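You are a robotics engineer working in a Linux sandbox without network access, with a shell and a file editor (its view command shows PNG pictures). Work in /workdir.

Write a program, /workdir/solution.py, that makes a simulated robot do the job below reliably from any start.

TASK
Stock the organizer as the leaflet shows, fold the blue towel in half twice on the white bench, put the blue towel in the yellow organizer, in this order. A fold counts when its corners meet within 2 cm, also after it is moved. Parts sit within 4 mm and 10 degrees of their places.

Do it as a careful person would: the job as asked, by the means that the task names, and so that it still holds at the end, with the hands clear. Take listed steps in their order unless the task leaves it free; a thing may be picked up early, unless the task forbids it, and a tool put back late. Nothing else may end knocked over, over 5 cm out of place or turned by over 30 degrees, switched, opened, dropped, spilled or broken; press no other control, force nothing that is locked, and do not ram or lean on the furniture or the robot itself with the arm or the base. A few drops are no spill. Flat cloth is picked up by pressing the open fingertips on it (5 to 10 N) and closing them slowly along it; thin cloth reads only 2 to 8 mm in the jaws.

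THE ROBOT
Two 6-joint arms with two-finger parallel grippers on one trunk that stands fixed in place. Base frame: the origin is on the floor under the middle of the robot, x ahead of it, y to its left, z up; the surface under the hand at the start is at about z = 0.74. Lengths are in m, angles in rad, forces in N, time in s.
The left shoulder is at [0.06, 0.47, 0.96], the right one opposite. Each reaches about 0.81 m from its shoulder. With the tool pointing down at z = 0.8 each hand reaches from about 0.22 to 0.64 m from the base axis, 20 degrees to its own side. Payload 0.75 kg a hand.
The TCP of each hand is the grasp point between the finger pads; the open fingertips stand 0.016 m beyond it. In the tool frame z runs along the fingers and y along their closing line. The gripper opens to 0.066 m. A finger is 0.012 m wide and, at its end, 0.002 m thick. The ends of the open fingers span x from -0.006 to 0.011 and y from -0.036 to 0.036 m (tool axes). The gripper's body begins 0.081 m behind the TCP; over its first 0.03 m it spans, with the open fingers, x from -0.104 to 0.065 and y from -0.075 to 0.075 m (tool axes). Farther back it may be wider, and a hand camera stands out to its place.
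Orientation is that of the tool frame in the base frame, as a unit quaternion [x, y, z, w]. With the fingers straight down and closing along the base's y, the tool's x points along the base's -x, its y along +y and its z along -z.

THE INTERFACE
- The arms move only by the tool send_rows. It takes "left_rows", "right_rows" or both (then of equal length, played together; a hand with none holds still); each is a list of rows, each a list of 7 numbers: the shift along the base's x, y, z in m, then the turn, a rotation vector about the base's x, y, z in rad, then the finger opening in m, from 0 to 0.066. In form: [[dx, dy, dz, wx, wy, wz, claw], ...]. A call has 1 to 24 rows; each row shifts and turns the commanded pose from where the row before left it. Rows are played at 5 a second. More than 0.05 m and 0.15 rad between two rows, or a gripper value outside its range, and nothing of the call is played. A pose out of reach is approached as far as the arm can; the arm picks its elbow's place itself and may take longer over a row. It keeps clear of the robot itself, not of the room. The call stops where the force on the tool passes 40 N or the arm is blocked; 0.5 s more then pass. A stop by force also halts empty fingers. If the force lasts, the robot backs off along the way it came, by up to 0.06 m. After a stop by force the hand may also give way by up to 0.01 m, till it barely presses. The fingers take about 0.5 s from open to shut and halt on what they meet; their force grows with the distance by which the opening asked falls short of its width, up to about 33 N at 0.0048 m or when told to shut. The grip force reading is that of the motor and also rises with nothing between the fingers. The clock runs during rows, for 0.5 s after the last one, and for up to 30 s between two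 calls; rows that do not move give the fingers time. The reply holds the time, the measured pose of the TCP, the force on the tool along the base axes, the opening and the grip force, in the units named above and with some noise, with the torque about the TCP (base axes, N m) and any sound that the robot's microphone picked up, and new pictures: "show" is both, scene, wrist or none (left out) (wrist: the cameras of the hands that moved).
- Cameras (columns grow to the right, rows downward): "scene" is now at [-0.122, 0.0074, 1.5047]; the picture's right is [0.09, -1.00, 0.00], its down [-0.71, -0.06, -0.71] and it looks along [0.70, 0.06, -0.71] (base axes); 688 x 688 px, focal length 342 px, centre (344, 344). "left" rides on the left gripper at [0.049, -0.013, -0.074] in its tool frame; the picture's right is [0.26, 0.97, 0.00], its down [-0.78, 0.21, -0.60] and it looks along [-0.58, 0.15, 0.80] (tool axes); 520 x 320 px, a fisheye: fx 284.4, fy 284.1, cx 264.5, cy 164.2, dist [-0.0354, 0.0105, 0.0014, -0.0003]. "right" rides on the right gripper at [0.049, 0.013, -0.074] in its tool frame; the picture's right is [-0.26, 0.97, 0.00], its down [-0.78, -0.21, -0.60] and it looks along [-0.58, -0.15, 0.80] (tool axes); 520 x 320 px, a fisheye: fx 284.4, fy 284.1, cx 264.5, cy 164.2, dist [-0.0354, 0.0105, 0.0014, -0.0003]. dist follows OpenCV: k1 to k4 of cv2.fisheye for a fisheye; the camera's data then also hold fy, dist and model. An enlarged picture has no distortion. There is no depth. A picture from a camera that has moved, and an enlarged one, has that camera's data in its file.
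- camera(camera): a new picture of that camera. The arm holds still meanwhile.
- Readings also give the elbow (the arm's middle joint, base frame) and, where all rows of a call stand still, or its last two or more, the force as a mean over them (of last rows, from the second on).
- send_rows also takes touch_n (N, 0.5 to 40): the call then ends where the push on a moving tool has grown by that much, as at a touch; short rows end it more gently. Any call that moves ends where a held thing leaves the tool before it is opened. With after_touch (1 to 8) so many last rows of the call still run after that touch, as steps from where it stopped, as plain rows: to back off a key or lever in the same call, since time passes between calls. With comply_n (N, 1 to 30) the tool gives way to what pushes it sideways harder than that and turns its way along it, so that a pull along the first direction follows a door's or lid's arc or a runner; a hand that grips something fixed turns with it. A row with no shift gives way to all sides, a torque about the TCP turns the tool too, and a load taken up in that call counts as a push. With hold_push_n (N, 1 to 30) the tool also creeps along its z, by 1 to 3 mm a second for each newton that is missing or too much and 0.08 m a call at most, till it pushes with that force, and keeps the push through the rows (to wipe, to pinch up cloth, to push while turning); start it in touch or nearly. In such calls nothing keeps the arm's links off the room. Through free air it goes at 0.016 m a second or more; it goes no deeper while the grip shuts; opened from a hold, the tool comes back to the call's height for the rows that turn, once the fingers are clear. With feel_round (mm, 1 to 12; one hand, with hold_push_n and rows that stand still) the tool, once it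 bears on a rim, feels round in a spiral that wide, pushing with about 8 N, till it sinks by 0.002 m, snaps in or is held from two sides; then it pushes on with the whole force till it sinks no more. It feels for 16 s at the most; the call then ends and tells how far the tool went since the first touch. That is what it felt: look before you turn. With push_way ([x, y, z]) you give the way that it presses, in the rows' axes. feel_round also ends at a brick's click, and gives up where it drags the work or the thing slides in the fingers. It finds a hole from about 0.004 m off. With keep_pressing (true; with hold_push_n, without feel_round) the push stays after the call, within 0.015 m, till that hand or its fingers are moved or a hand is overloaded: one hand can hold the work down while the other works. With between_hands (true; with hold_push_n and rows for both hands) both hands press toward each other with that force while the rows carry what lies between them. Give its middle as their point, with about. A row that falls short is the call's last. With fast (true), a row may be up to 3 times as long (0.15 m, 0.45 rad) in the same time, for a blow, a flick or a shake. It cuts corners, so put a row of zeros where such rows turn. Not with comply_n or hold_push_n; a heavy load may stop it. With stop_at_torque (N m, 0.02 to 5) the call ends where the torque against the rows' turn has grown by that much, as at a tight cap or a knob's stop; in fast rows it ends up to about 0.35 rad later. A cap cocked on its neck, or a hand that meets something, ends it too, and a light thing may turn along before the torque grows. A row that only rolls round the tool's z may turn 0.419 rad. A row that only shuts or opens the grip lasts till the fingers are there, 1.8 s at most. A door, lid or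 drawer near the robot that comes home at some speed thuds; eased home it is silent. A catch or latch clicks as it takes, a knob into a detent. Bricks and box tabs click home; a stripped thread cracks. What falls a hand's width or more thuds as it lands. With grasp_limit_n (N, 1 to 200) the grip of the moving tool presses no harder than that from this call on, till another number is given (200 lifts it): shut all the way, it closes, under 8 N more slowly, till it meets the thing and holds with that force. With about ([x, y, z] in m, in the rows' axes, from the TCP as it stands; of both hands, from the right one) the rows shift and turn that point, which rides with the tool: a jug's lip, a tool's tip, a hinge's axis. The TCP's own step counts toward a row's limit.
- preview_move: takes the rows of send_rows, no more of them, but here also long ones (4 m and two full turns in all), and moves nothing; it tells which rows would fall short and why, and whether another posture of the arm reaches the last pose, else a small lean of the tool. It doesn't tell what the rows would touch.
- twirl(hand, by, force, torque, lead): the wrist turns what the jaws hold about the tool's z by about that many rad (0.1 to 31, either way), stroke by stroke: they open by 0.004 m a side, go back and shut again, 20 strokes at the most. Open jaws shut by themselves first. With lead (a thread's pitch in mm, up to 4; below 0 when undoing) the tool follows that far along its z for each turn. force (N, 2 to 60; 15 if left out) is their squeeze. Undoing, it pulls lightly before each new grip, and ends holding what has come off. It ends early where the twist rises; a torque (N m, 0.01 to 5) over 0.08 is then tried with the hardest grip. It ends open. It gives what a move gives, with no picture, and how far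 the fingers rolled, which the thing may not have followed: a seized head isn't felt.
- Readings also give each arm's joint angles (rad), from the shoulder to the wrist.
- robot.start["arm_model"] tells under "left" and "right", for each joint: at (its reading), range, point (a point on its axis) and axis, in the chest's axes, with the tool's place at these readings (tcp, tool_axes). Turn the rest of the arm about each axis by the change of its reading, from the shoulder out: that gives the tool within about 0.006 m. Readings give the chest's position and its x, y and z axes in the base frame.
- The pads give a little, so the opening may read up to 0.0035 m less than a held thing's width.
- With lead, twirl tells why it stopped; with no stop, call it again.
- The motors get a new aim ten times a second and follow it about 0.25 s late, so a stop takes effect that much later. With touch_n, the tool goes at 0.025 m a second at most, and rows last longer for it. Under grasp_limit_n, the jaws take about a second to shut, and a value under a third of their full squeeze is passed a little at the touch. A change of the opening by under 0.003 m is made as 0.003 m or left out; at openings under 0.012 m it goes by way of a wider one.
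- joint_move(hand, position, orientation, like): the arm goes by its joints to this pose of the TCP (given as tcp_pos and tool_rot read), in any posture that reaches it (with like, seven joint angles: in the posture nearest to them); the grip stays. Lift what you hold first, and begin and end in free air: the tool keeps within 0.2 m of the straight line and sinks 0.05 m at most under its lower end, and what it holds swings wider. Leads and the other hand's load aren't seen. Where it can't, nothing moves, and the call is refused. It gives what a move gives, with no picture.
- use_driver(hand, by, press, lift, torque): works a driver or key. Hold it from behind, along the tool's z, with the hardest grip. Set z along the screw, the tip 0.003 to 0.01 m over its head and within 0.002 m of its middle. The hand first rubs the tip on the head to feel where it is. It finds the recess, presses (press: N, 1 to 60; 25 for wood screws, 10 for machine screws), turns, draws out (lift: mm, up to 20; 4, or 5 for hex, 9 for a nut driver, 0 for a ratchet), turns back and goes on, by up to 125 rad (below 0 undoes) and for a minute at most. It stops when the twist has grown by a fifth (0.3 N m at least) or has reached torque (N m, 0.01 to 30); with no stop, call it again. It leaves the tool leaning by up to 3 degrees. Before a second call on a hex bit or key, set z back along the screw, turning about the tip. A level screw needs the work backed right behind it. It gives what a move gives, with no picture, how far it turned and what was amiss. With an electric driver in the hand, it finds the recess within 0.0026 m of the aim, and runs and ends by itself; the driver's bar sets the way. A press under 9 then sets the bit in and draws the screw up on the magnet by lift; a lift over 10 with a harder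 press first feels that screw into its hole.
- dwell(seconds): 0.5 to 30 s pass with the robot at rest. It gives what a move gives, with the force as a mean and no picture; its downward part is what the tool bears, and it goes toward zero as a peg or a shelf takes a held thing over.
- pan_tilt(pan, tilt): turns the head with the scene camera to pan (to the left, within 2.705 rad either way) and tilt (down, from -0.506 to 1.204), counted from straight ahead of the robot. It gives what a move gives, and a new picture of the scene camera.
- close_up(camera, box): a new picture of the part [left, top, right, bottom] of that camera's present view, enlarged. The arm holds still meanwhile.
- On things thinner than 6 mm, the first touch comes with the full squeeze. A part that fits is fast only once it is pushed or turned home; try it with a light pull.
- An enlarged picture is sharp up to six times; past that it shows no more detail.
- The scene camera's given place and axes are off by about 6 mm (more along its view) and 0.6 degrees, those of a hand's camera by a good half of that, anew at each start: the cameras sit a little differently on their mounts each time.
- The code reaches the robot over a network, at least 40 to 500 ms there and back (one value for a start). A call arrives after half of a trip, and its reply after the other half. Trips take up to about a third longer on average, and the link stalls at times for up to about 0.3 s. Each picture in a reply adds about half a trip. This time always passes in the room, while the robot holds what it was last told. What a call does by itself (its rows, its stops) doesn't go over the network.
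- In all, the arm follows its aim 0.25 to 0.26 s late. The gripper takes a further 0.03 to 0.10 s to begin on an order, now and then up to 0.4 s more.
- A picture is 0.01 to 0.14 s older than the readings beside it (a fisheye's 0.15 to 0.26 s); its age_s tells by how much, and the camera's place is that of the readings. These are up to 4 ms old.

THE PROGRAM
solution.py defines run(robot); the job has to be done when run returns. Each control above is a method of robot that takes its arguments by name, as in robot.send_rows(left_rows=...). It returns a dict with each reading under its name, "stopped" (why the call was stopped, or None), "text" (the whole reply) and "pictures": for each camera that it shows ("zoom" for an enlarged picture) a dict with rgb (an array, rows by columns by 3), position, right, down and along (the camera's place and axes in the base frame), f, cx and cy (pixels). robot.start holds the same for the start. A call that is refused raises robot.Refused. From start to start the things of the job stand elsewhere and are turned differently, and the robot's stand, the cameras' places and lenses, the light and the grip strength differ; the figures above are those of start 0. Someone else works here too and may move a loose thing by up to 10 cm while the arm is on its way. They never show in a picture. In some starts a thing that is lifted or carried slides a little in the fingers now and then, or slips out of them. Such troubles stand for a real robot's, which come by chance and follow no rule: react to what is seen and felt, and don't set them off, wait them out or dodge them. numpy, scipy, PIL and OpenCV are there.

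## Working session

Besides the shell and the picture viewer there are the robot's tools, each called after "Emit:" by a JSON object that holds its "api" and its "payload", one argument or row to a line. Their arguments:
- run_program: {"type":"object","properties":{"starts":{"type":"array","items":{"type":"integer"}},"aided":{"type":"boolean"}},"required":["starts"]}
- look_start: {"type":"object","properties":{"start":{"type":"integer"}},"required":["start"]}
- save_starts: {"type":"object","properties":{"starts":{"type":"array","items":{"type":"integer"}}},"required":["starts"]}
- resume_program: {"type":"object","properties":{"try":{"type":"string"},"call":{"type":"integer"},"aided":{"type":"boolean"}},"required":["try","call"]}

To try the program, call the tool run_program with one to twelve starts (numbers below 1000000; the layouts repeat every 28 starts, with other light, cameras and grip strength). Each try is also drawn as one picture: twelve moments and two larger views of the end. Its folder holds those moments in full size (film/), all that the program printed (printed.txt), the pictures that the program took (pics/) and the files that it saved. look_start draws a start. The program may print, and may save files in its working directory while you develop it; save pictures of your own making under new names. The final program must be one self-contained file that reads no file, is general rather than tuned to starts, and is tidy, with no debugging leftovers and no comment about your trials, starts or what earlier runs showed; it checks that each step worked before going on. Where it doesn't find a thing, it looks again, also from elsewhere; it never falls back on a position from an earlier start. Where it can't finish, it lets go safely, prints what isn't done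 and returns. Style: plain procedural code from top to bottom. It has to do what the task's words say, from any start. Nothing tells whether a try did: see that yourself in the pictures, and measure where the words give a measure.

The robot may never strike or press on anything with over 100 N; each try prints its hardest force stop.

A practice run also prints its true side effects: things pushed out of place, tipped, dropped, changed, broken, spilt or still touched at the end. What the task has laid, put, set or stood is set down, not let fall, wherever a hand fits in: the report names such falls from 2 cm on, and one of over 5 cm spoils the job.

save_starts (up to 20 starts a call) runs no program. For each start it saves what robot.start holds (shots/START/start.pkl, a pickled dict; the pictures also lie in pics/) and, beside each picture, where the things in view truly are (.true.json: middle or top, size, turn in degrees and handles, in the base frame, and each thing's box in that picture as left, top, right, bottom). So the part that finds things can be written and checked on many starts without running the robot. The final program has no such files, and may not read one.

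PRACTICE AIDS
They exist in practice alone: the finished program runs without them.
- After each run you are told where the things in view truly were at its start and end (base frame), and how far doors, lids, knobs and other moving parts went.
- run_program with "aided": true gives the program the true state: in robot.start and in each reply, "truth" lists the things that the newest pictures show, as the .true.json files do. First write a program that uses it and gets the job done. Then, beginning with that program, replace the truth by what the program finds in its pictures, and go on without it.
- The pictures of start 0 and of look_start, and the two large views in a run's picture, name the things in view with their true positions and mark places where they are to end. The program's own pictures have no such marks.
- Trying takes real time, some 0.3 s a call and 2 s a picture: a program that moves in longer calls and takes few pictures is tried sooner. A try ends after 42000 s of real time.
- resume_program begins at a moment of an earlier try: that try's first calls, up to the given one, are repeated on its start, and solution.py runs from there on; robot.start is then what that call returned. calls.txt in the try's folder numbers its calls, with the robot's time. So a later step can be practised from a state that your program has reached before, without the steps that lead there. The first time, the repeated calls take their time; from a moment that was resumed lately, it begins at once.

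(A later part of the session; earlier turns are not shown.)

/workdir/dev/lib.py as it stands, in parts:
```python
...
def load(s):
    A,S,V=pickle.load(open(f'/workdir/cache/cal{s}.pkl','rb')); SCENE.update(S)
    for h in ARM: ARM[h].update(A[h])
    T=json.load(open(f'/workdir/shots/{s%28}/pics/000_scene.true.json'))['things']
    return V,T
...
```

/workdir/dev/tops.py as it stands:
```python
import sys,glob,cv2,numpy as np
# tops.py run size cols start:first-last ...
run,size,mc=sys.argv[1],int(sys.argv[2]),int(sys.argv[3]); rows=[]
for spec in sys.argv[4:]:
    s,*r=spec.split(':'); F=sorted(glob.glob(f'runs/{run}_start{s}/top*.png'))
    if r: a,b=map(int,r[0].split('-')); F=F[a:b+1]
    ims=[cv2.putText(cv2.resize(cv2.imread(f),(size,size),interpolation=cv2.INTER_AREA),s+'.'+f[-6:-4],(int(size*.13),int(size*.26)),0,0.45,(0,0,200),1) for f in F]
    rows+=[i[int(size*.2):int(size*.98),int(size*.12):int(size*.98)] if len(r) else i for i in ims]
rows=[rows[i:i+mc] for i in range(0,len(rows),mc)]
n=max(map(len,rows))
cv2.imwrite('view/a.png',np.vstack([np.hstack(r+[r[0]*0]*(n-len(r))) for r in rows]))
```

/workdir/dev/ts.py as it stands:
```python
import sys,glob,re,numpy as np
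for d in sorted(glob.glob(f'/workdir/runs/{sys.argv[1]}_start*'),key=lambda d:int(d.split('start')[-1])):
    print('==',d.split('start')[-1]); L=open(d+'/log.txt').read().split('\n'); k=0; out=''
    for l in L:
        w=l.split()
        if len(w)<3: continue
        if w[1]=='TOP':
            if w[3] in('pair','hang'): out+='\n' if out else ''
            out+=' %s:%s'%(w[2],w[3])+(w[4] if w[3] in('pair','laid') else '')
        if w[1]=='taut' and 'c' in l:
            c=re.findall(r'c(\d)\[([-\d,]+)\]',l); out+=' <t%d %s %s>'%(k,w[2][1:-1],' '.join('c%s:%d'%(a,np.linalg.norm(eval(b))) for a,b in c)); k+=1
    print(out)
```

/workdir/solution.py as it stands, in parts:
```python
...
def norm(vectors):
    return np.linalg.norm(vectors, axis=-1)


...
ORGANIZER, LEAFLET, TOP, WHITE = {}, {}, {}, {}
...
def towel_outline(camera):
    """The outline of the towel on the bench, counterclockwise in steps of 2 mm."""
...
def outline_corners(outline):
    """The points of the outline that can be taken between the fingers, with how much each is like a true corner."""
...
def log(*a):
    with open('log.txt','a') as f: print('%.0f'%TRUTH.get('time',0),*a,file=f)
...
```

```bash
cd /workdir; python3 dev/ts.py 124 | grep -v -E "^ [0-9]+:(drag|pull)" | cut -c1-330; grep -B2 -A1 BLOCKED runs/124_start{4,7,12,20}/log.txt | cut -c10-170 | head -60
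```

```text
== 0
 1:pair0.43 <t0 314 c1:96 c2:15> 2:laid342 <t1 322 c1:96 c2:14> 3:end <t2 266 c1:101 c2:34> 4:end <t3 319 c0:48 c2:33> 5:end <t4 365 c0:45 c2:44> 6:end <t5 253 c3:18 c2:39> 7:laid159 8:end
 9:hang 10:end <t6 383 c1:28 c3:30> 11:end <t7 233 c2:19 c3:34> 12:laid296 13:fold 14:F1 15:turned 16:F2
 17:hang 18:end <t8 364 c0:31 c2:24> 19:end 20:end <t9 313 c0:38 c2:26> 21:end <t10 383 c0:39 c2:18> 22:end <t11 262 c3:15 c2:23> 23:laid208 24:end <t12 386 c3:14 c1:14> 25:end <t13 265 c0:18 c1:13> 26:laid298 27:fold 28:F1 29:turned 30:F2
 31:hang
== 2
 1:pair0.38 <t0 270 c2:22 c3:8> 2:laid293 3:fold 4:F1
 5:pair0.55 <t1 239 c1:22 c0:20> 6:laid291 7:fold 8:F1 9:turned 10:F2
 11:hang 12:end <t2 384 c3:17 c1:2> 13:end <t3 270 c0:16 c1:2> 14:laid292 15:fold 16:F1 17:turned
 18:hang 19:end <t4 379 c3:14 c1:70> 20:end 21:end <t5 370 c3:19 c1:64> 22:end <t6 308 c2:6 c1:63> 23:laid286 24:end 25:end <t7 325 c3:29 c1:63> 26:end <t8 358 c3:29 c1:38> 27:end 28:end
 29:hang 30:end <t9 301 c1:96 c2:33> 31:end <t10 381 c0:11 c2:34> 32:end <t11 235 c3:20 c2:35> 33:laid246 34:end 35:end <t12 378 c0:28 c2:36> 36:end <t13 241 c3:28 c2:35>
== 3
 3:pair0.67 <t0 270 c2:5 c3:1> 4:laid295 5:fold 6:F1 7:turned 8:F2 9:staged 10:T
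 11:hang 12:end <t1 384 c2:5 c0:30> 13:end <t2 295 c3:1 c0:28> 14:laid331 15:end <t3 256 c1:19 c0:25> 16:laid298 17:fold 18:F1
 19:pair0.68 <t4 244 c2:34 c3:26> 20:laid292 21:fold 22:F1
 23:pair0.76 <t5 245 c1:27 c0:32> 24:laid295 25:fold 26:F1 27:turned 28:F2
 29:hang 30:end <t6 382 c1:381 c1:33> 31:end <t7 349 c3:8 c1:40> 32:end 33:end <t8 337 c3:12 c1:33> 34:end 35:end <t9 338 c3:17 c1:42> 36:end <t10 309 c2:7 c1:43> 37:laid157 38:end
 39:hang
== 4
 3:pair0.40 <t0 319 c1:97 c2:42> 4:laid341
 5:pair0.23 <t1 292 c0:4 c3:20> 6:laid330 7:end <t2 277 c2:2 c3:13> 8:laid294 9:fold 10:F1 11:turned 12:F2
 13:hang 14:end <t3 384 c0:10 c2:5> 15:end <t4 247 c3:18 c2:3> 16:laid229 17:end 18:end <t5 376 c0:9 c2:4> 19:end <t6 252 c3:16 c2:5> 20:laid293
 21:pair0.74 <t7 270 c0:7 c1:27> 22:laid292 23:fold 24:F1 25:turned 26:F2 27:staged 28:T
== 6
 1:pair0.32 <t0 272 c3:10 c2:12> 2:laid291 3:pull 4:fold 5:F1 6:turned
 7:hang 8:end 9:end 10:end <t1 287 c3:17 c2:108> 11:end
 12:hang 13:end 14:end <t2 301 c2:119 c0:19> 15:end <t3 282 c3:13 c0:13> 16:end <t4 388 c3:14 c1:28> 17:end <t5 233 c0:3 c1:31> 18:laid100 19:end 20:end <t6 257 c0:4 c3:52> 21:end
 22:hang 23:end 24:end <t7 383 c0:19 c2:13> 25:end <t8 273 c3:24 c2:12> 26:laid293
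 27:hang 28:end <t9 387 c3:2 c1:31> 29:end 30:end <t10 386 c3:13 c1:30> 31:end 32:end <t11 383 c3:15 c1:30> 33:end
== 7
 1:pair0.28 <t0 314 c3:6 c3:317> 2:end <t1 383 c3:7 c1:19> 3:end <t2 323 c1:337 c1:22> 4:laid158 5:end <t3 388 c2:395 c2:14> 6:end 7:end <t4 376 c0:3 c2:14> 8:end <t5 309 c1:5 c2:16> 9:laid292 10:end <t6 290 c3:67 c2:14> 11:laid286
 12:pair0.73 <t7 317 c1:314 c1:6> 13:end <t8 370 c3:103 c1:6> 14:end <t9 316 c2:2 c2:314> 15:laid199 16:end <t10 386 c2:5 c0:29> 17:end <t11 301 c3:4 c0:28> 18:laid338 19:end <t12 240 c1:31 c0:23> 20:laid302
 21:pair0.92 <t13 294 c2:4 c3:3> 22:laid294 23:fold 24:F1 25:turned
 26:hang 27:end <t14 381 c2:3 c0:15> 28:end <t15 315 c3:5 c0:15> 29:laid333 30:end <t16 271 c1:9 c0:17> 31:laid295 32:fold
== 12
 1:pair0.42 <t0 317 c2:279 c2:42> 2:laid93 <t1 384 c2:360 c2:40> 3:end 4:end <t2 376 c0:74 c2:43> 5:end <t3 258 c3:22 c2:28> 6:laid301 7:fold 8:F1 9:turned
 10:hang 11:end <t4 378 c0:19 c2:20> 12:end <t5 246 c3:18 c2:22> 13:laid84 14:end <t6 378 c3:20 c1:60> 15:end 16:end <t7 345 c3:52 c1:62> 17:end <t8 306 c0:1 c1:63> 18:laid272 19:end 20:end
 21:hang 22:end <t9 289 c0:94 c1:122> 23:end <t10 254 c0:80 c1:127> 24:end 25:end <t11 297 c0:77 c1:27> 26:end
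 27:hang 28:end <t12 382 c1:21 c3:20> 29:end <t13 315 c0:1 c3:20> 30:laid331 31:end <t14 283 c2:3 c3:20> 32:laid296
 33:pair0.32 <t15 285 c1:28 c0:2> 34:laid294 35:fold 36:F1 37:turned
== 15
 1:pair0.44 <t0 317 c3:3 c0:32> 2:laid310 3:end <t1 193 c1:33 c0:36> 4:laid289 5:fold 6:F1
 7:pair0.79 <t2 255 c2:32 c3:2> 8:laid298 9:fold 10:F1 11:turned 12:F2 13:staged 14:T
 15:hang 16:end
 17:hang 18:end <t3 272 c0:124 c1:48> 19:end
 20:hang 21:end <t4 312 c3:20 c3:308> 22:end <t5 306 c3:16 c1:60> 23:end
 24:hang 25:end <t6 373 c3:5 c0:102> 26:end 27:end <t7 376 c2:9 c0:124> 28:end 29:end <t8 385 c3:31 c3:371> 30:end <t9 293 c3:36 c1:34> 31:end
 32:hang 33:end <t10 352 c0:96 c2:33> 34:end <t11 223 c3:32 c2:32> 35:laid197 36:end <t12 323 c3:33 c1:17> 37:end
 38:hang
== 20
 1:pair0.22 <t0 308 c3:2 c1:26> 2:laid235 <t1 384 c3:1 c1:27> 3:end <t2 233 c0:12 c1:28> 4:laid229 5:end <t3 318 c2:54 c1:26> 6:laid284 7:end <t4 383 c2:50 c0:17> 8:end <t5 245 c1:4 c0:18> 9:laid241
 10:hang 11:end <t6 389 c0:426 c1:42> 12:end <t7 307 c3:80 c1:35> 13:end <t8 277 c3:88 c1:41> 14:end <t9 282 c3:53 c1:38> 15:end <t10 345 c3:55 c0:8> 16:end
 17:hang 18:end <t11 390 c0:369 c1:82> 19:end <t12 358 c2:12 c0:81> 20:end <t13 314 c3:1 c0:80> 21:laid173 22:end 23:end <t14 381 c3:1 c1:47> 24:end <t15 193 c0:20 c1:45> 25:laid238 26:end <t16 313 c2:24 c1:57> 27:laid190 28:end 29:end
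 30:hang 31:end <t17 362 c2:4 c0:34> 32:end <t18 226 c1:1 c0:34> 33:laid124 34:end <t19 383 c1:2 c3:12>
== 24
 2:pair0.57 <t0 274 c3:9 c2:6> 3:laid290 4:fold 5:F1
 6:pair0.60 7:end <t1 270 c0:28 c2:14> 8:end
 9:hang 10:end 11:end <t2 286 c3:94 c1:29> 12:end <t3 319 c3:42 c1:28> 13:end 14:end <t4 378 c3:43 c2:377> 15:end 16:end <t5 335 c3:45 c1:32> 17:end 18:end <t6 327 c3:56 c1:31>
 19:hang 20:end <t7 368 c2:84 c0:34> 21:end 22:end <t8 376 c2:6 c0:33> 23:end <t9 238 c1:23 c0:34> 24:laid210 25:end <t10 374 c3:413 c3:41> 26:end <t11 370 c1:25 c3:39> 27:end <t12 320 c3:337 c3:39>
 28:hang 29:end <t13 316 c1:122 c3:4> 30:end
 31:hang 32:end <t14 375 c3:51 c1:19> 33:end 34:end
== 25
 1:pair0.32 <t0 264 c3:31 c2:15> 2:laid293 3:fold 4:F1 5:turned 6:F2 7:staged 8:T
 9:hang 10:end
 11:hang 12:end <t1 385 c1:22 c3:4> 13:end <t2 284 c2:5 c3:23> 14:laid297 15:fold 16:F1 17:turned
 18:hang 19:end <t3 386 c1:9 c3:26> 20:end <t4 263 c2:8 c3:23> 21:laid235 22:end 23:end <t5 387 c1:16 c3:22> 24:end 25:end <t6 385 c1:8 c3:22> 26:end 27:end 28:end <t7 384 c1:34 c3:26> 29:end 30:end
 31:hang 32:end <t8 375 c3:24 c1:11> 33:end <t9 314 c2:15 c1:10> 34:laid334 35:end
== 26
 1:pair0.28 <t0 310 c2:24 c1:1> 2:laid334 3:end <t1 287 c0:4 c1:3> 4:laid293 5:fold 6:F1 7:turned 8:F2
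 9:hang 10:end <t2 376 c2:33 c0:23> 11:end <t3 187 c1:16 c0:21> 12:laid195 13:end <t4 385 c1:14 c3:15> 14:end <t5 311 c3:322 c3:14> 15:end <t6 388 c1:22 c3:17> 16:end <t7 309 c0:6 c3:18> 17:laid335 18:end <t8 271 c2:5 c3:18> 19:laid294 20:fold 21:F1 22:turned 23:F2
 24:hang 25:end <t9 381 c0:31 c2:14> 26:end <t10 230 c3:21 c2:16> 27:laid303 28:fold 29:F1
 30:pair0.45 <t11 268 c0:22 c1:17> 31:laid293 32:fold 33:F1 34:turned
 35:pair0.44
start4/log.txt-252 TOP 6 laid 330 0.98 [578, 312, 748, 304, 308, 756, 306, -17, 741, 574, 14, 754]
start4/log.txt-263 TOP 7 end 0.99 [602, 321, 741, 310, 307, 756, 310, -18, 741, 577, 11, 754]
start4/log.txt:268    BLOCKED [317, -5, 852] [581, 16, 762]
start4/log.txt:272    BLOCKED [316, -12, 860] [581, 16, 762]
start4/log.txt:276    BLOCKED [317, -11, 859] [581, 16, 762]
start4/log.txt-279    nip left seen [3, 2] effort 0.00 c2[-4,-4,-1]

start4/log.txt-584     down ([-8, 5, 65], [-28, 11, -1])
start4/log.txt-585     rubbed ([395, -29, 806], 0.0359)
start4/log.txt:586    BLOCKED [396, -30, 823] [578, 20, 762]
start4/log.txt-590     closed ('left', 0.0, 'c1[-3,-20,-48]')

start4/log.txt-600     rubbed ([401, -31, 800], 0.04)
start4/log.txt-601     closed ('left', 0.0, 'c1[-9,-11,-46]')
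start4/log.txt:608    BLOCKED [404, -34, 823] [578, 19, 762]
start4/log.txt-624 TOP 18 end 0.21 [367, 71, 751, 455, 13, 741, 358, -84, 939, 361, -16, 760]
start4/log.txt:628    BLOCKED [368, 73, 887] [356, -75, 955]
start4/log.txt-633    nip left seen [0, 6] effort 0.00 c0[-4,1,9]

start4/log.txt-643     rubbed ([370, 57, 743], 0.0017)
start4/log.txt-644     closed ('left', 0.0016, 'c0[6,-4,3]')
start4/log.txt:645    BLOCKED [369, 61, 865] [360, -75, 1009]
start4/log.txt:649    BLOCKED [372, 57, 911] [360, -76, 1017]
start4/log.txt:653    BLOCKED [371, 66, 926] [360, -74, 1013]
start4/log.txt-658      part [291] [14]

start7/log.txt-677     rubbed ([382, -14, 824], 0.0)
start7/log.txt-679   STOP row 6 (right hand): the force on the tool passed its limit at 40 N (the [-1.1, 2.6, -2.2] [7.0, 7.5, 0.8]
start7/log.txt:680    BLOCKED [398, -33, 827] [586, -1, 769]
start7/log.txt-684     closed ('left', 0.0, 'c1[9,-17,-2]')

start12/log.txt-688     rubbed ([425, 22, 744], 0.0078)
start12/log.txt-688     closed ('left', 0.0046, 'c0[-21,-16,-8]')
start12/log.txt:690    BLOCKED [428, 30, 839] [366, -76, 959]
start12/log.txt:693    BLOCKED [430, 21, 893] [365, -77, 965]
start12/log.txt-696   STOP row 3 (left hand): the arm was blocked (arm near the other arm); the co [16.1, -16.2, -1.9] [-8.4, -11.6, -7.4]

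start20/log.txt-457     rubbed ([418, 38, 742], 0.0035)
start20/log.txt-458     closed ('left', 0.0016, 'c3[-20,-26,-3]')
start20/log.txt:460    BLOCKED [416, 45, 865] [397, -94, 959]
start20/log.txt-466      part [250] [16]

start20/log.txt-623    taut [352, 34, 1002, 318, 3, 1001, 336, 100, 775, 398, -4, 770] [0.0, 0.0029] 0-1[34,31,1]
start20/log.txt-638 TOP 19 end 0.18 [419, -86, 863, 365, -96, 874, 418, 50, 741, 424, -35, 741]
start20/log.txt:642    BLOCKED [422, 51, 887] [399, -93, 961]
start20/log.txt-646    nip left seen [15, -19] effort 0.00 c2[0,2,-1]
```

```bash
cd /workdir; python3 dev/tops.py 124 260 7 6:26-33 25:21-30 0:19 2:20 2:24 2:27 2:34 3:32 3:34 4:17 7:6 12:3 12:15 12:19 15:26 15:28 24:15 24:21 20:22
```

```text
Traceback (most recent call last):
  File "/workdir/dev/tops.py", line 6, in <module>
    if r: a,b=map(int,r[0].split('-')); F=F[a:b+1]
          ^^^
ValueError: not enough values to unpack (expected 2, got 1)
```

View /workdir/view/a.png

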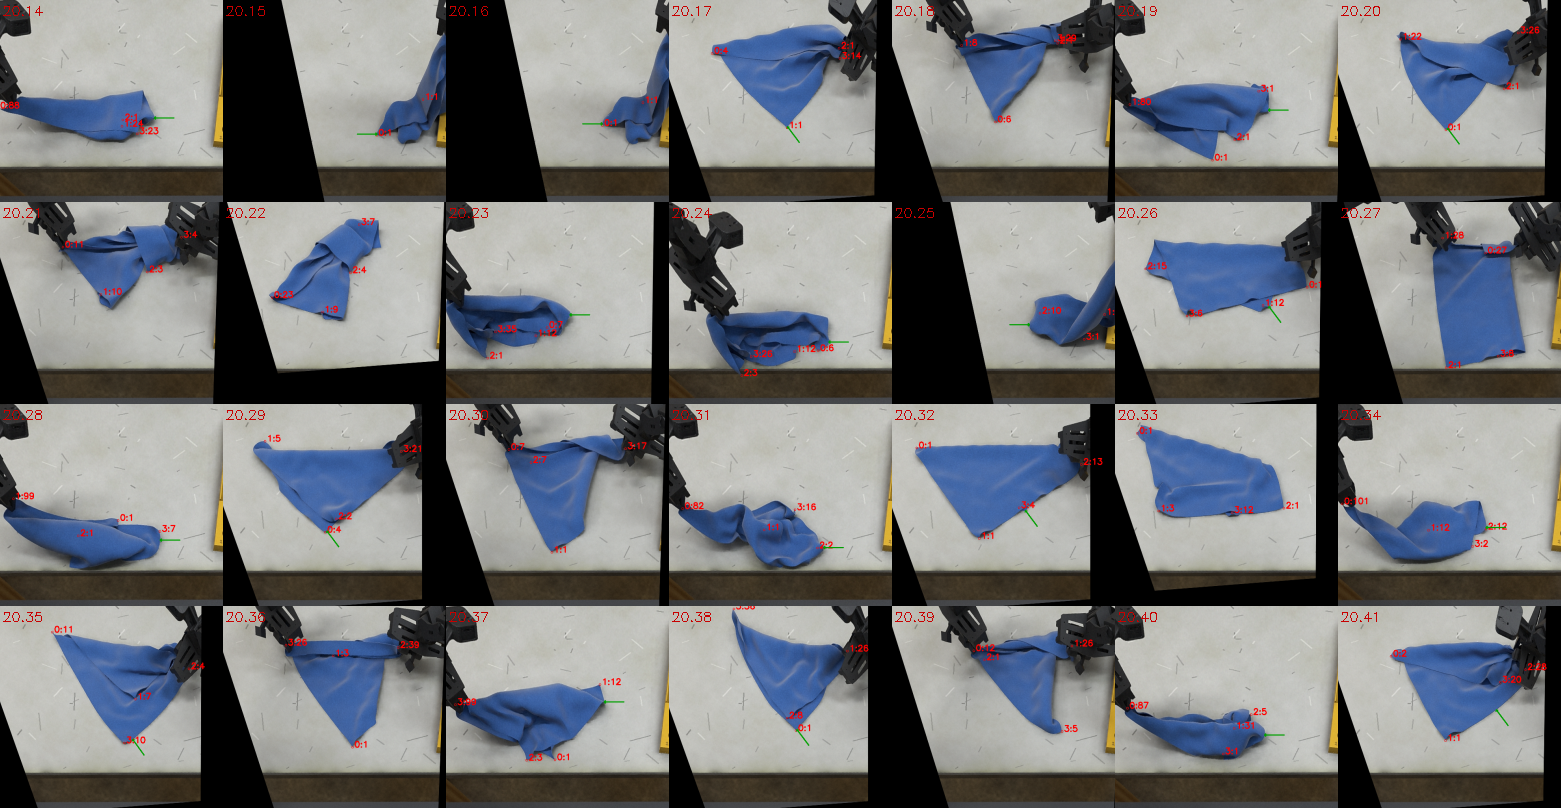

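```bash
cd /workdir; sed -i "s/a,b=map(int,r\[0\].split('-'));/a,b=(list(map(int,r[0].split('-')))*2)[:2];/" dev/tops.py; python3 dev/tops.py 124 260 7 6:26-33 25:21-30 0:19 2:20 2:24 2:27 2:34 3:32 3:34 4:17 7:6 12:3 12:15 12:19 15:26 15:28 24:15 24:21 20:22; for x in 6:29 6:31 25:22 25:24 25:26 25:29 0:19 2:20 2:24 3:32 7:6 12:3 12:15 15:26 24:21; do s=${x%:*}; n=${x#*:}; echo -n "$x "; awk -v n=$n '$2=="TOP"&&$3==n{p=1;next} $2=="TOP"{p=0} p' runs/124_start$s/log.txt | grep -E "nip|pinch|down|closed" | cut -d' ' -f2- | tr -s ' ' | cut -c1-42 | tr '\n' ';' | cut -c1-330; echo; done
```

```text
6:29 
6:31 
25:22 
25:24 
25:26 
25:29 
0:19 
2:20 
2:24 
3:32 
7:6 
12:3 
12:15 
15:26 
24:21 
```

View /workdir/view/a.png

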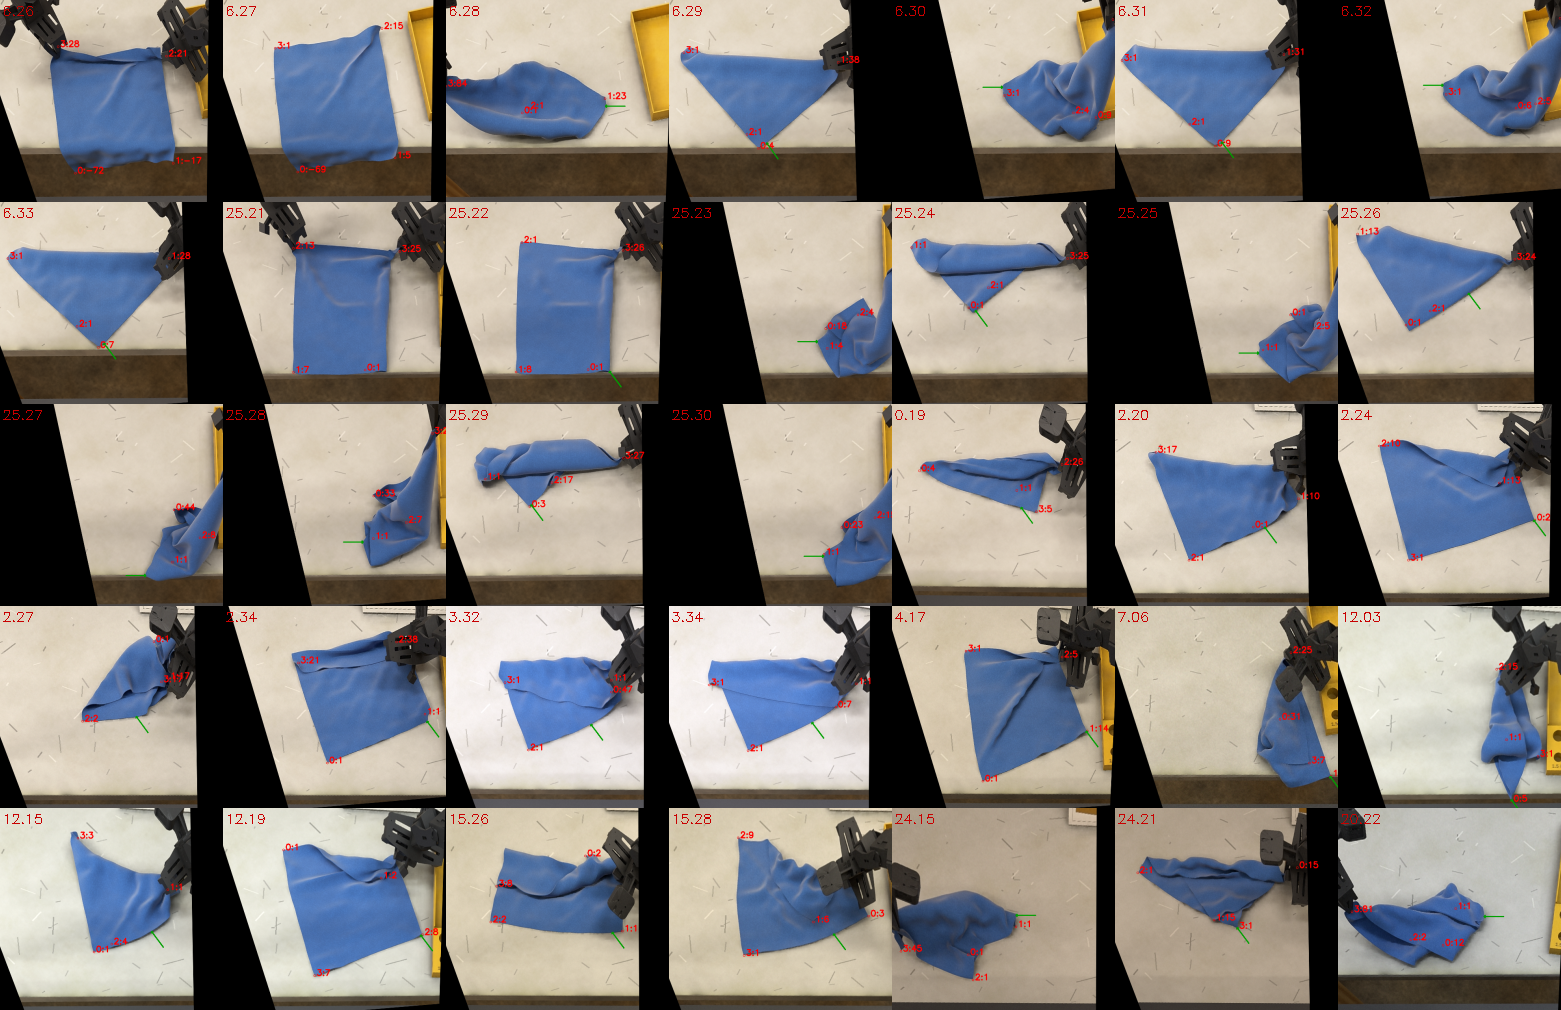

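```bash
cd /workdir; python3 dev/tops.py 124 260 7 0:8 2:28 3:38 6:8-11 6:13 6:19 6:21 6:23 12:20 12:24 12:26 15:16 15:19 15:23 15:31 15:37 20:16 20:28-29 24:8 24:10 24:13 24:17 24:30 25:10;  for x in 0:8 2:28 3:38 6:8 6:9 6:11 6:13 6:19 6:21 6:23 12:20 12:24 12:26 15:16 15:19 15:23 15:31 15:37 20:16 20:28 20:29 24:8 24:10 24:13 24:17 24:30 25:10; do s=${x%:*}; n=${x#*:}; echo -n "$x "; awk -v n=$n '$2=="TOP"&&$3==n{p=1;next} $2=="TOP"{p=0} p' runs/124_start$s/log.txt | grep -E "nip|pinch|closed|taut \[[0-9]*\] " | cut -d' ' -f2- | tr -s ' ' | cut -c1-36 | tr '\n' ';' | cut -c1-250; echo; done | grep -v "^$"
```

```text
0:8  nip right seen [0, 2] effort 0.29 c; closed ('right', 0.0018, 'c1[-3,-4,;
2:28  nip left seen [-1, -2] effort 0.00 ; closed ('left', 0.0017, 'c3[-20,7,1;
3:38  nip right seen [1, 1] effort 0.70 c; closed ('right', 0.001, 'c0[42,9,-3;
6:8 
6:9  pinch right effort 1.16 c1[89,46,-1; closed ('right', 0.0, 'c1[99,8,-10];
6:11 
6:13 
6:19 
6:21  nip left seen [-3, -1] effort 0.30 ; closed ('left', 0.0023, 'c1[-60,-25;
6:23 
12:20 
12:24 
12:26 
15:16 
15:19 
15:23 
15:31 
15:37 
20:16  nip left seen [1, 0] effort 0.00 c1; closed ('left', 0.0026, 'c1[0,-3,-1;
20:28 
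20:29  nip right seen [-4, 3] effort 0.34 ; closed ('right', 0.0058, 'c0[-84,-7;
24:8 
24:10 
24:13 
24:17 
24:30 
25:10 
```

View /workdir/view/a.png

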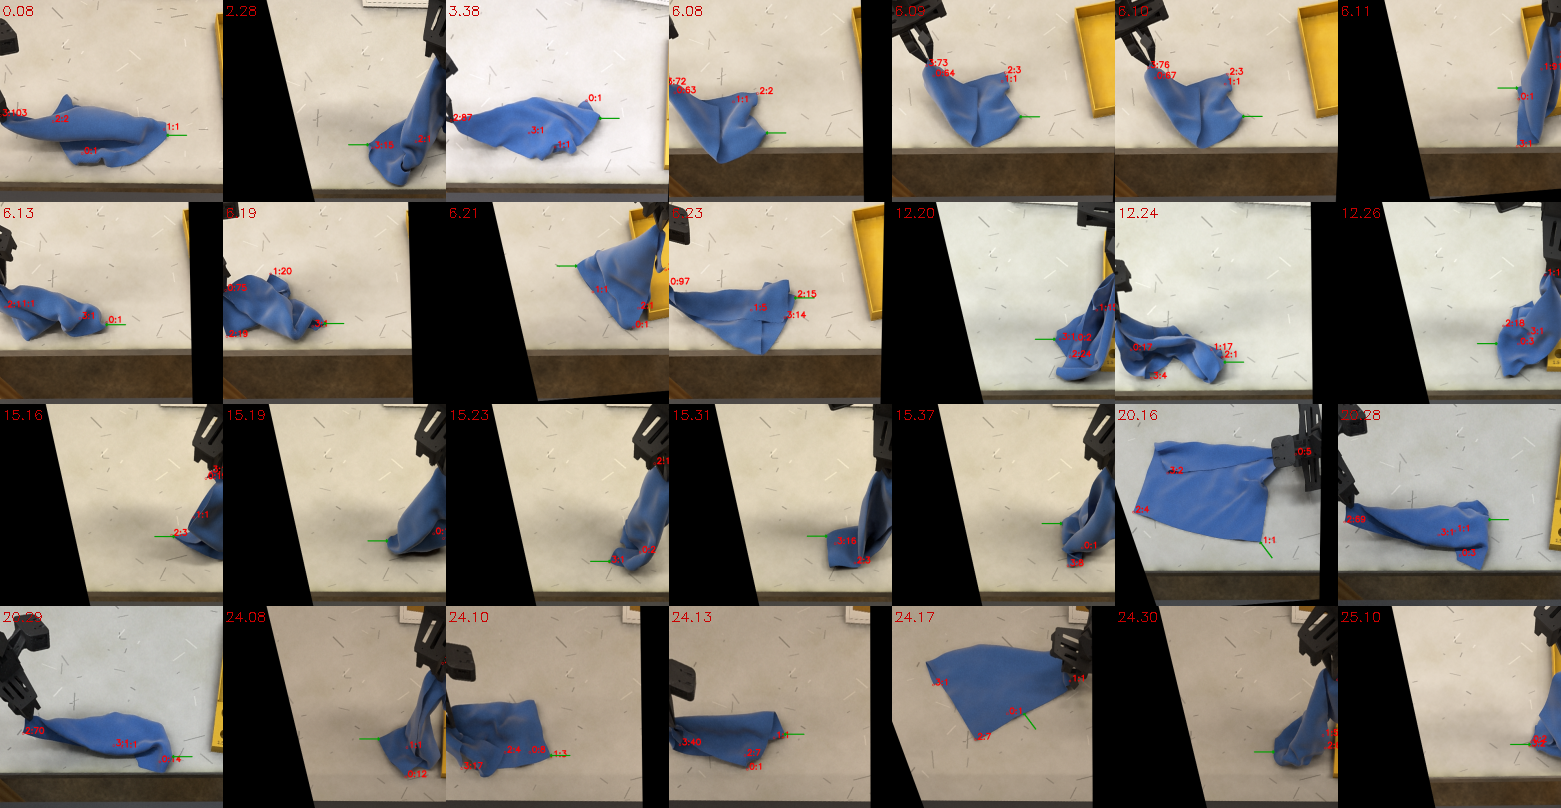

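```bash
cd /workdir; cat dev/ld.py | head -20; cat > dev/le.py <<'E'
import sys,glob,pickle,re,os
os.chdir('/tmp'); exec(open('/workdir/solution.py').read())
rows=[]
for r in sys.argv[1:]:
  for d in sorted(glob.glob(f'/workdir/runs/{r}_start*')):
    T=[l.split() for l in open(d+'/log.txt') if ' TOP ' in l]
    for i,w in enumerate(T):
        if w[3]!='laid': continue
        D=pickle.load(open(d+'/top%02d.pkl'%int(w[2]),'rb')); TOP.update(D['top']); o=towel_outline(D['cam'])
        C=sorted([c for c in outline_corners(o) if c['point'][0]<o[:,0].max()-0.14],key=lambda c:-c['quality'])[:2]
        if len(C)<2: e=sk=q=0
        else:
            v=C[0]['point']-C[1]['point']; e=norm(v); sk=np.arctan(v[0]/v[1]); q=C[1]['quality']
        true=[int(1e3*norm(D['tc'][:,:2]-c['point']).min()) for c in C]
        nxt=[x[3]+(x[4][:4] if x[3] in('laid','pair') else '') for x in T[i+1:i+5]]
        tf=next((int(x[0])-int(w[0]) for x in T[i+1:] if x[3]=='fold'),-1)
        if nxt[:1]!=['fold'] and nxt[:2]!=['pull','fold'] and int(w[4])>185: rows.append((int(1e3*e)*(q>0.3),f"{r[-1]}s{d.split('start')[-1]}.{w[2]}",'b'+w[4],'q%.2f sk%+.2f'%(q,sk),true,' '.join(nxt),tf))
for r in sorted(rows): print(*r)
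E
python3 dev/le.py 123 124
```

```text
import sys,glob,re,pickle,os
for f in sorted(glob.glob('/workdir/dev/p[1-6]_*.py')): exec(open(f).read())
for d in sorted(glob.glob(f'/workdir/runs/{sys.argv[1]}_start*'),key=lambda s:int(s.split('start')[-1])):
    L=[l.split() for l in open(d+'/log.txt')]; T=[(int(w[0]),int(w[2]),w[3],w[4],i) for i,w in enumerate(L) if len(w)>4 and w[1]=='TOP']
    for i,(t,k,tag,v,li) in enumerate(T):
        if tag!='laid' or float(v)<235: continue
        D=pickle.load(open(f'{d}/top{k:02d}.pkl','rb')); TOP.update(D['top']); o=towel_outline(D['cam']); tp=D['tips']
        y=(tp['left'][1]+tp['right'][1])/2; m=o[np.abs(o[:,1]-y)<0.03,0]
        c=[int(np.argmin(norm(D['tc']-tp[h]))) for h in ('left','right')]; kind='short' if sorted(c) in([0,1],[2,3]) else 'LONG'
        nxt=[x[2] for x in T[i+1:i+4] if x[2]!='pull'][:1]
        f1=[w for w in L[li:] if len(w)>4 and w[1]=='LAID'][:1] if nxt==['fold'] else []
        tk=''
        if nxt==['end']:
            j=T[i+1][4]+1
            while L[j][1] not in('TOP','part'): 
                if L[j][1] in('nip','pinch'): tk+=' '+L[j][1][0]+L[j][L[j].index('effort')+1]
                if L[j][1]=='closed': tk+='w'+L[j][3]
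                j+=1
        print(f"{d.split('start')[-1]}.{k} {T[i-1][2]} {kind} w{v} D{1e3*np.ptp(m):.0f} near{1e3*(m.min()-near_edge(y)):.0f} far{1e3*(m.max()-(tp['left'][0]+tp['right'][0])/2):.0f} sp{1e3*norm(tp['left']-tp['right']):.0f}",*nxt,*[w[4] for w in f1],tk)
0 3s11.29 b288 q0.29 sk-0.13 [1, 2] pair0.54 laid295 fold F1 71
0 3s11.6 b295 q0.27 sk-0.32 [0, 1] pull pair0.73 laid294 fold 102
0 3s13.14 b224 q0.12 sk-0.31 [2, 87] end end laid210 end 388
0 3s13.20 b216 q0.00 sk+0.00 [4] end hang end end 179
0 3s15.10 b332 q0.10 sk+0.03 [0, 18] pair0.19 laid334 end laid296 121
0 3s20.2 b266 q0.25 sk-0.27 [3, 34] end laid330 pair0.30 laid336 157
0 3s20.4 b330 q0.20 sk+0.04 [3, 5] pair0.30 laid336 end laid303 112
0 3s21.12 b198 q0.09 sk-0.40 [1, 80] end end laid302 fold 117
0 3s21.6 b289 q0.21 sk+0.06 [16, 13] hang end end laid278 278
0 3s24.19 b286 q0.10 sk-0.17 [2, 2] pair0.33 laid263 end laid297 160
0 3s6.20 b293 q0.10 sk+0.14 [37, 6] pull hang end end -1
0 3s6.28 b229 q0.00 sk+0.00 [2] end end end end -1
0 4s12.32 b296 q0.14 sk+0.01 [2, 20] pair0.32 laid294 fold F1 63
0 4s15.2 b310 q0.22 sk-0.36 [1, 40] end laid289 fold F1 53
0 4s2.33 b246 q0.11 sk-0.43 [2, 18] end end end -1
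0 4s20.2 b235 q0.00 sk+0.00 [7] end laid229 end laid284 -1
0 4s20.27 b190 q0.10 sk-0.48 [1, 59] end end hang end -1
0 4s24.24 b210 q0.25 sk-0.55 [2, 15] end end end hang -1
0 4s4.4 b341 q0.17 sk+0.28 [1, 12] pair0.23 laid330 end laid294 135
0 4s7.18 b338 q0.21 sk-0.18 [0, 12] end laid302 pair0.92 laid294 158
0 4s7.29 b333 q0.14 sk-0.04 [1, 12] end laid295 fold 52
0 4s7.9 b292 q0.28 sk-0.34 [1, 1] end laid286 pair0.73 end 451
89 3s13.2 b204 q0.61 sk+0.45 [2, 1] end laid296 hang end 212
104 3s6.15 b292 q0.33 sk-0.13 [29, 114] pull hang end end -1
160 3s26.4 b211 q0.55 sk-0.10 [3, 3] end end laid295 fold 108
162 3s26.2 b209 q0.32 sk-0.51 [1, 4] end laid211 end end 174
187 4s7.15 b199 q0.47 sk-0.45 [2, 75] end end laid338 end 258
192 3s21.38 b205 q0.55 sk-0.51 [9, 91] end end laid296 fold 111
204 3s20.27 b206 q0.89 sk-0.19 [1, 70] end end laid131 end -1
204 3s6.37 b216 q0.71 sk-0.38 [6, 45] end end -1
210 4s20.4 b229 q0.43 sk-0.13 [55, 1] end laid284 end end -1
217 4s26.12 b195 q0.49 sk-0.51 [1, 68] end end end end 234
227 3s15.8 b238 q0.76 sk-0.02 [51, 1] end laid332 pair0.19 laid334 160
230 4s20.9 b241 q0.96 sk-0.17 [53, 0] hang end end end -1
233 4s25.21 b235 q0.84 sk-0.01 [53, 2] end end end end -1
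234 4s20.25 b238 q0.48 sk-0.07 [50, 3] end laid190 end end -1
235 3s21.2 b253 q0.63 sk-0.20 [40, 28] end end end laid289 424
248 4s6.26 b293 q0.53 sk-0.11 [5, 44] hang end end end -1
253 3s15.6 b247 q0.73 sk-0.11 [31, 8] pair0.68 laid238 end laid332 217
269 4s0.23 b208 q0.57 sk-0.50 [6, 0] end end laid298 fold 118
280 3s4.15 b294 q0.41 sk-0.14 [0, 4] pair0.54 laid295 fold F1 76
281 3s24.21 b263 q0.49 sk+0.44 [3, 101] end laid297 fold F1 79
282 3s13.4 b296 q0.59 sk-0.16 [1, 22] hang end end laid293 137
282 4s20.6 b284 q0.84 sk-0.12 [46, 1] end end laid241 hang -1
284 4s15.35 b197 q0.89 sk-0.54 [1, 1] end end hang -1
285 3s1.38 b237 q0.76 sk-0.41 [1, 3] pull pair0.96 laid293 fold 85
286 4s12.18 b272 q0.85 sk-0.38 [3, 4] end end hang end 445
289 3s24.15 b294 q0.81 sk-0.24 [2, 3] end end end laid286 272
290 3s13.17 b210 q0.91 sk-0.52 [2, 4] end end laid216 end 287
290 3s8.13 b298 q0.69 sk-0.20 [1, 3] pair0.83 laid292 fold F1 75
291 3s9.4 b277 q0.93 sk+0.09 [4, 1] pull pair0.88 laid293 pull 111
291 4s4.16 b229 q0.67 sk-0.45 [1, 7] end end end laid293 236
291 4s4.20 b293 q0.60 sk-0.14 [1, 8] pair0.74 laid292 fold F1 81
291 4s7.11 b286 q0.79 sk-0.17 [0, 0] pair0.73 end end laid199 410
292 3s24.31 b295 q1.00 sk-0.28 [2, 3] pair0.95 end end end 261
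294 4s7.20 b302 q0.93 sk+0.24 [1, 1] pair0.92 laid294 fold F1 66
295 3s4.5 b294 q0.73 sk+0.18 [2, 3] pair0.86 laid293 fold F1 77
320 3s4.3 b329 q0.59 sk-0.02 [1, 5] end laid294 pair0.86 laid293 144
321 3s24.5 b331 q0.77 sk-0.03 [14, 3] end laid293 fold F1 61
324 3s1.34 b327 q0.92 sk-0.07 [2, 4] end end end laid237 252
324 3s21.10 b278 q0.39 sk-0.45 [3, 52] end laid198 end end 166
326 4s4.6 b330 q0.62 sk+0.02 [2, 8] end laid294 fold F1 72
327 4s12.30 b331 q0.86 sk+0.08 [1, 1] end laid296 pair0.32 laid294 105
328 3s15.12 b334 q0.77 sk-0.02 [1, 4] end laid296 fold F1 57
329 3s9.2 b336 q0.92 sk-0.16 [2, 6] end laid277 pull pair0.88 184
330 3s11.2 b296 q0.92 sk-0.33 [2, 1] end end end laid295 213
331 3s15.2 b343 q0.93 sk-0.26 [1, 1] end end end laid247 322
331 3s20.6 b336 q0.84 sk+0.00 [1, 4] end laid303 fold F1 55
331 3s24.3 b335 q0.97 sk+0.17 [3, 2] pair0.75 laid331 end laid293 122
331 4s0.2 b342 q0.97 sk+0.21 [3, 3] end end end end 357
331 4s2.23 b286 q0.90 sk-0.35 [2, 2] end end end end -1
332 3s11.23 b332 q0.95 sk-0.12 [0, 1] end laid293 fold F1 94
332 3s11.37 b334 q0.94 sk-0.09 [0, 0] end -1
332 3s8.25 b333 q0.97 sk-0.09 [2, 3] end laid291 fold F1 85
332 4s25.34 b334 q0.90 sk+0.01 [3, 1] end -1
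332 4s26.17 b335 q0.95 sk+0.02 [2, 1] end laid294 fold F1 56
332 4s26.2 b334 q0.98 sk+0.11 [1, 1] end laid293 fold F1 55
334 4s3.14 b331 q0.99 sk-0.05 [1, 0] end laid298 fold F1 50
335 3s26.25 b328 q0.94 sk-0.06 [1, 1] end laid294 fold F1 88
```

```bash
cd /workdir; ls; ls dev | head -100; wc dev/p*.py
```

```text
__pycache__
cache
dev
final.py
pics
runs
shots
sol_121.py
solution.py
start0
view
an1.py
an2.py
an3.py
an4.py
an5.py
an6.py
an7.py
an8.py
b.sh
base.py
c1.py
c2.py
c3.py
c4.py
c5.py
cal0.py
cal1.py
chain.py
chain2.py
chain3.py
cloth.py
copt.py
cr.py
crop.py
cz.py
dg.py
e1.py
e10.py
e11.py
e12.py
e13.py
e14.py
e15.py
e16.py
e17.py
e18.py
e19.py
e2.py
e20.py
e21.py
e22.py
e23.py
e24.py
e25.py
e27.py
e28.py
e29.py
e3.py
e30.py
e31.py
e32.py
e33.py
e34.py
e35.py
e36.py
e37.py
e38.py
e39.py
e4.py
e40.py
e41.py
e42.py
e43.py
e44.py
e45.py
e46.py
e47.py
e48.py
e49.py
e5.py
e50.py
e51.py
e52.py
e6.py
e60.py
e7.py
e70.py
e8.py
e9.py
en.py
f1v.py
f2t.py
f2u.py
f2v.py
fac.py
g2.py
gr.py
jit.py
js.py
js2.py
kin0.py
kv.py
ld.py
le.py
lib.py
mm.py
mock.py
mont.py
motion.py
mv.py
     7    110    588 dev/p0_head.py
   468   2568  21577 dev/p1_core.py
   414   2713  21837 dev/p2_see.py
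   577   3662  29875 dev/p3_stock.py
   136    855   6916 dev/p4_slide.py
   907   6191  48556 dev/p5_towel.py
   298   2044  15773 dev/p6_fold.py
    83    389   3579 dev/p7_main.py
    16     79   1387 dev/pg.py
     8     19    435 dev/pm.py
    22    120   1525 dev/pr.py
  2936  18750 152048 total
```

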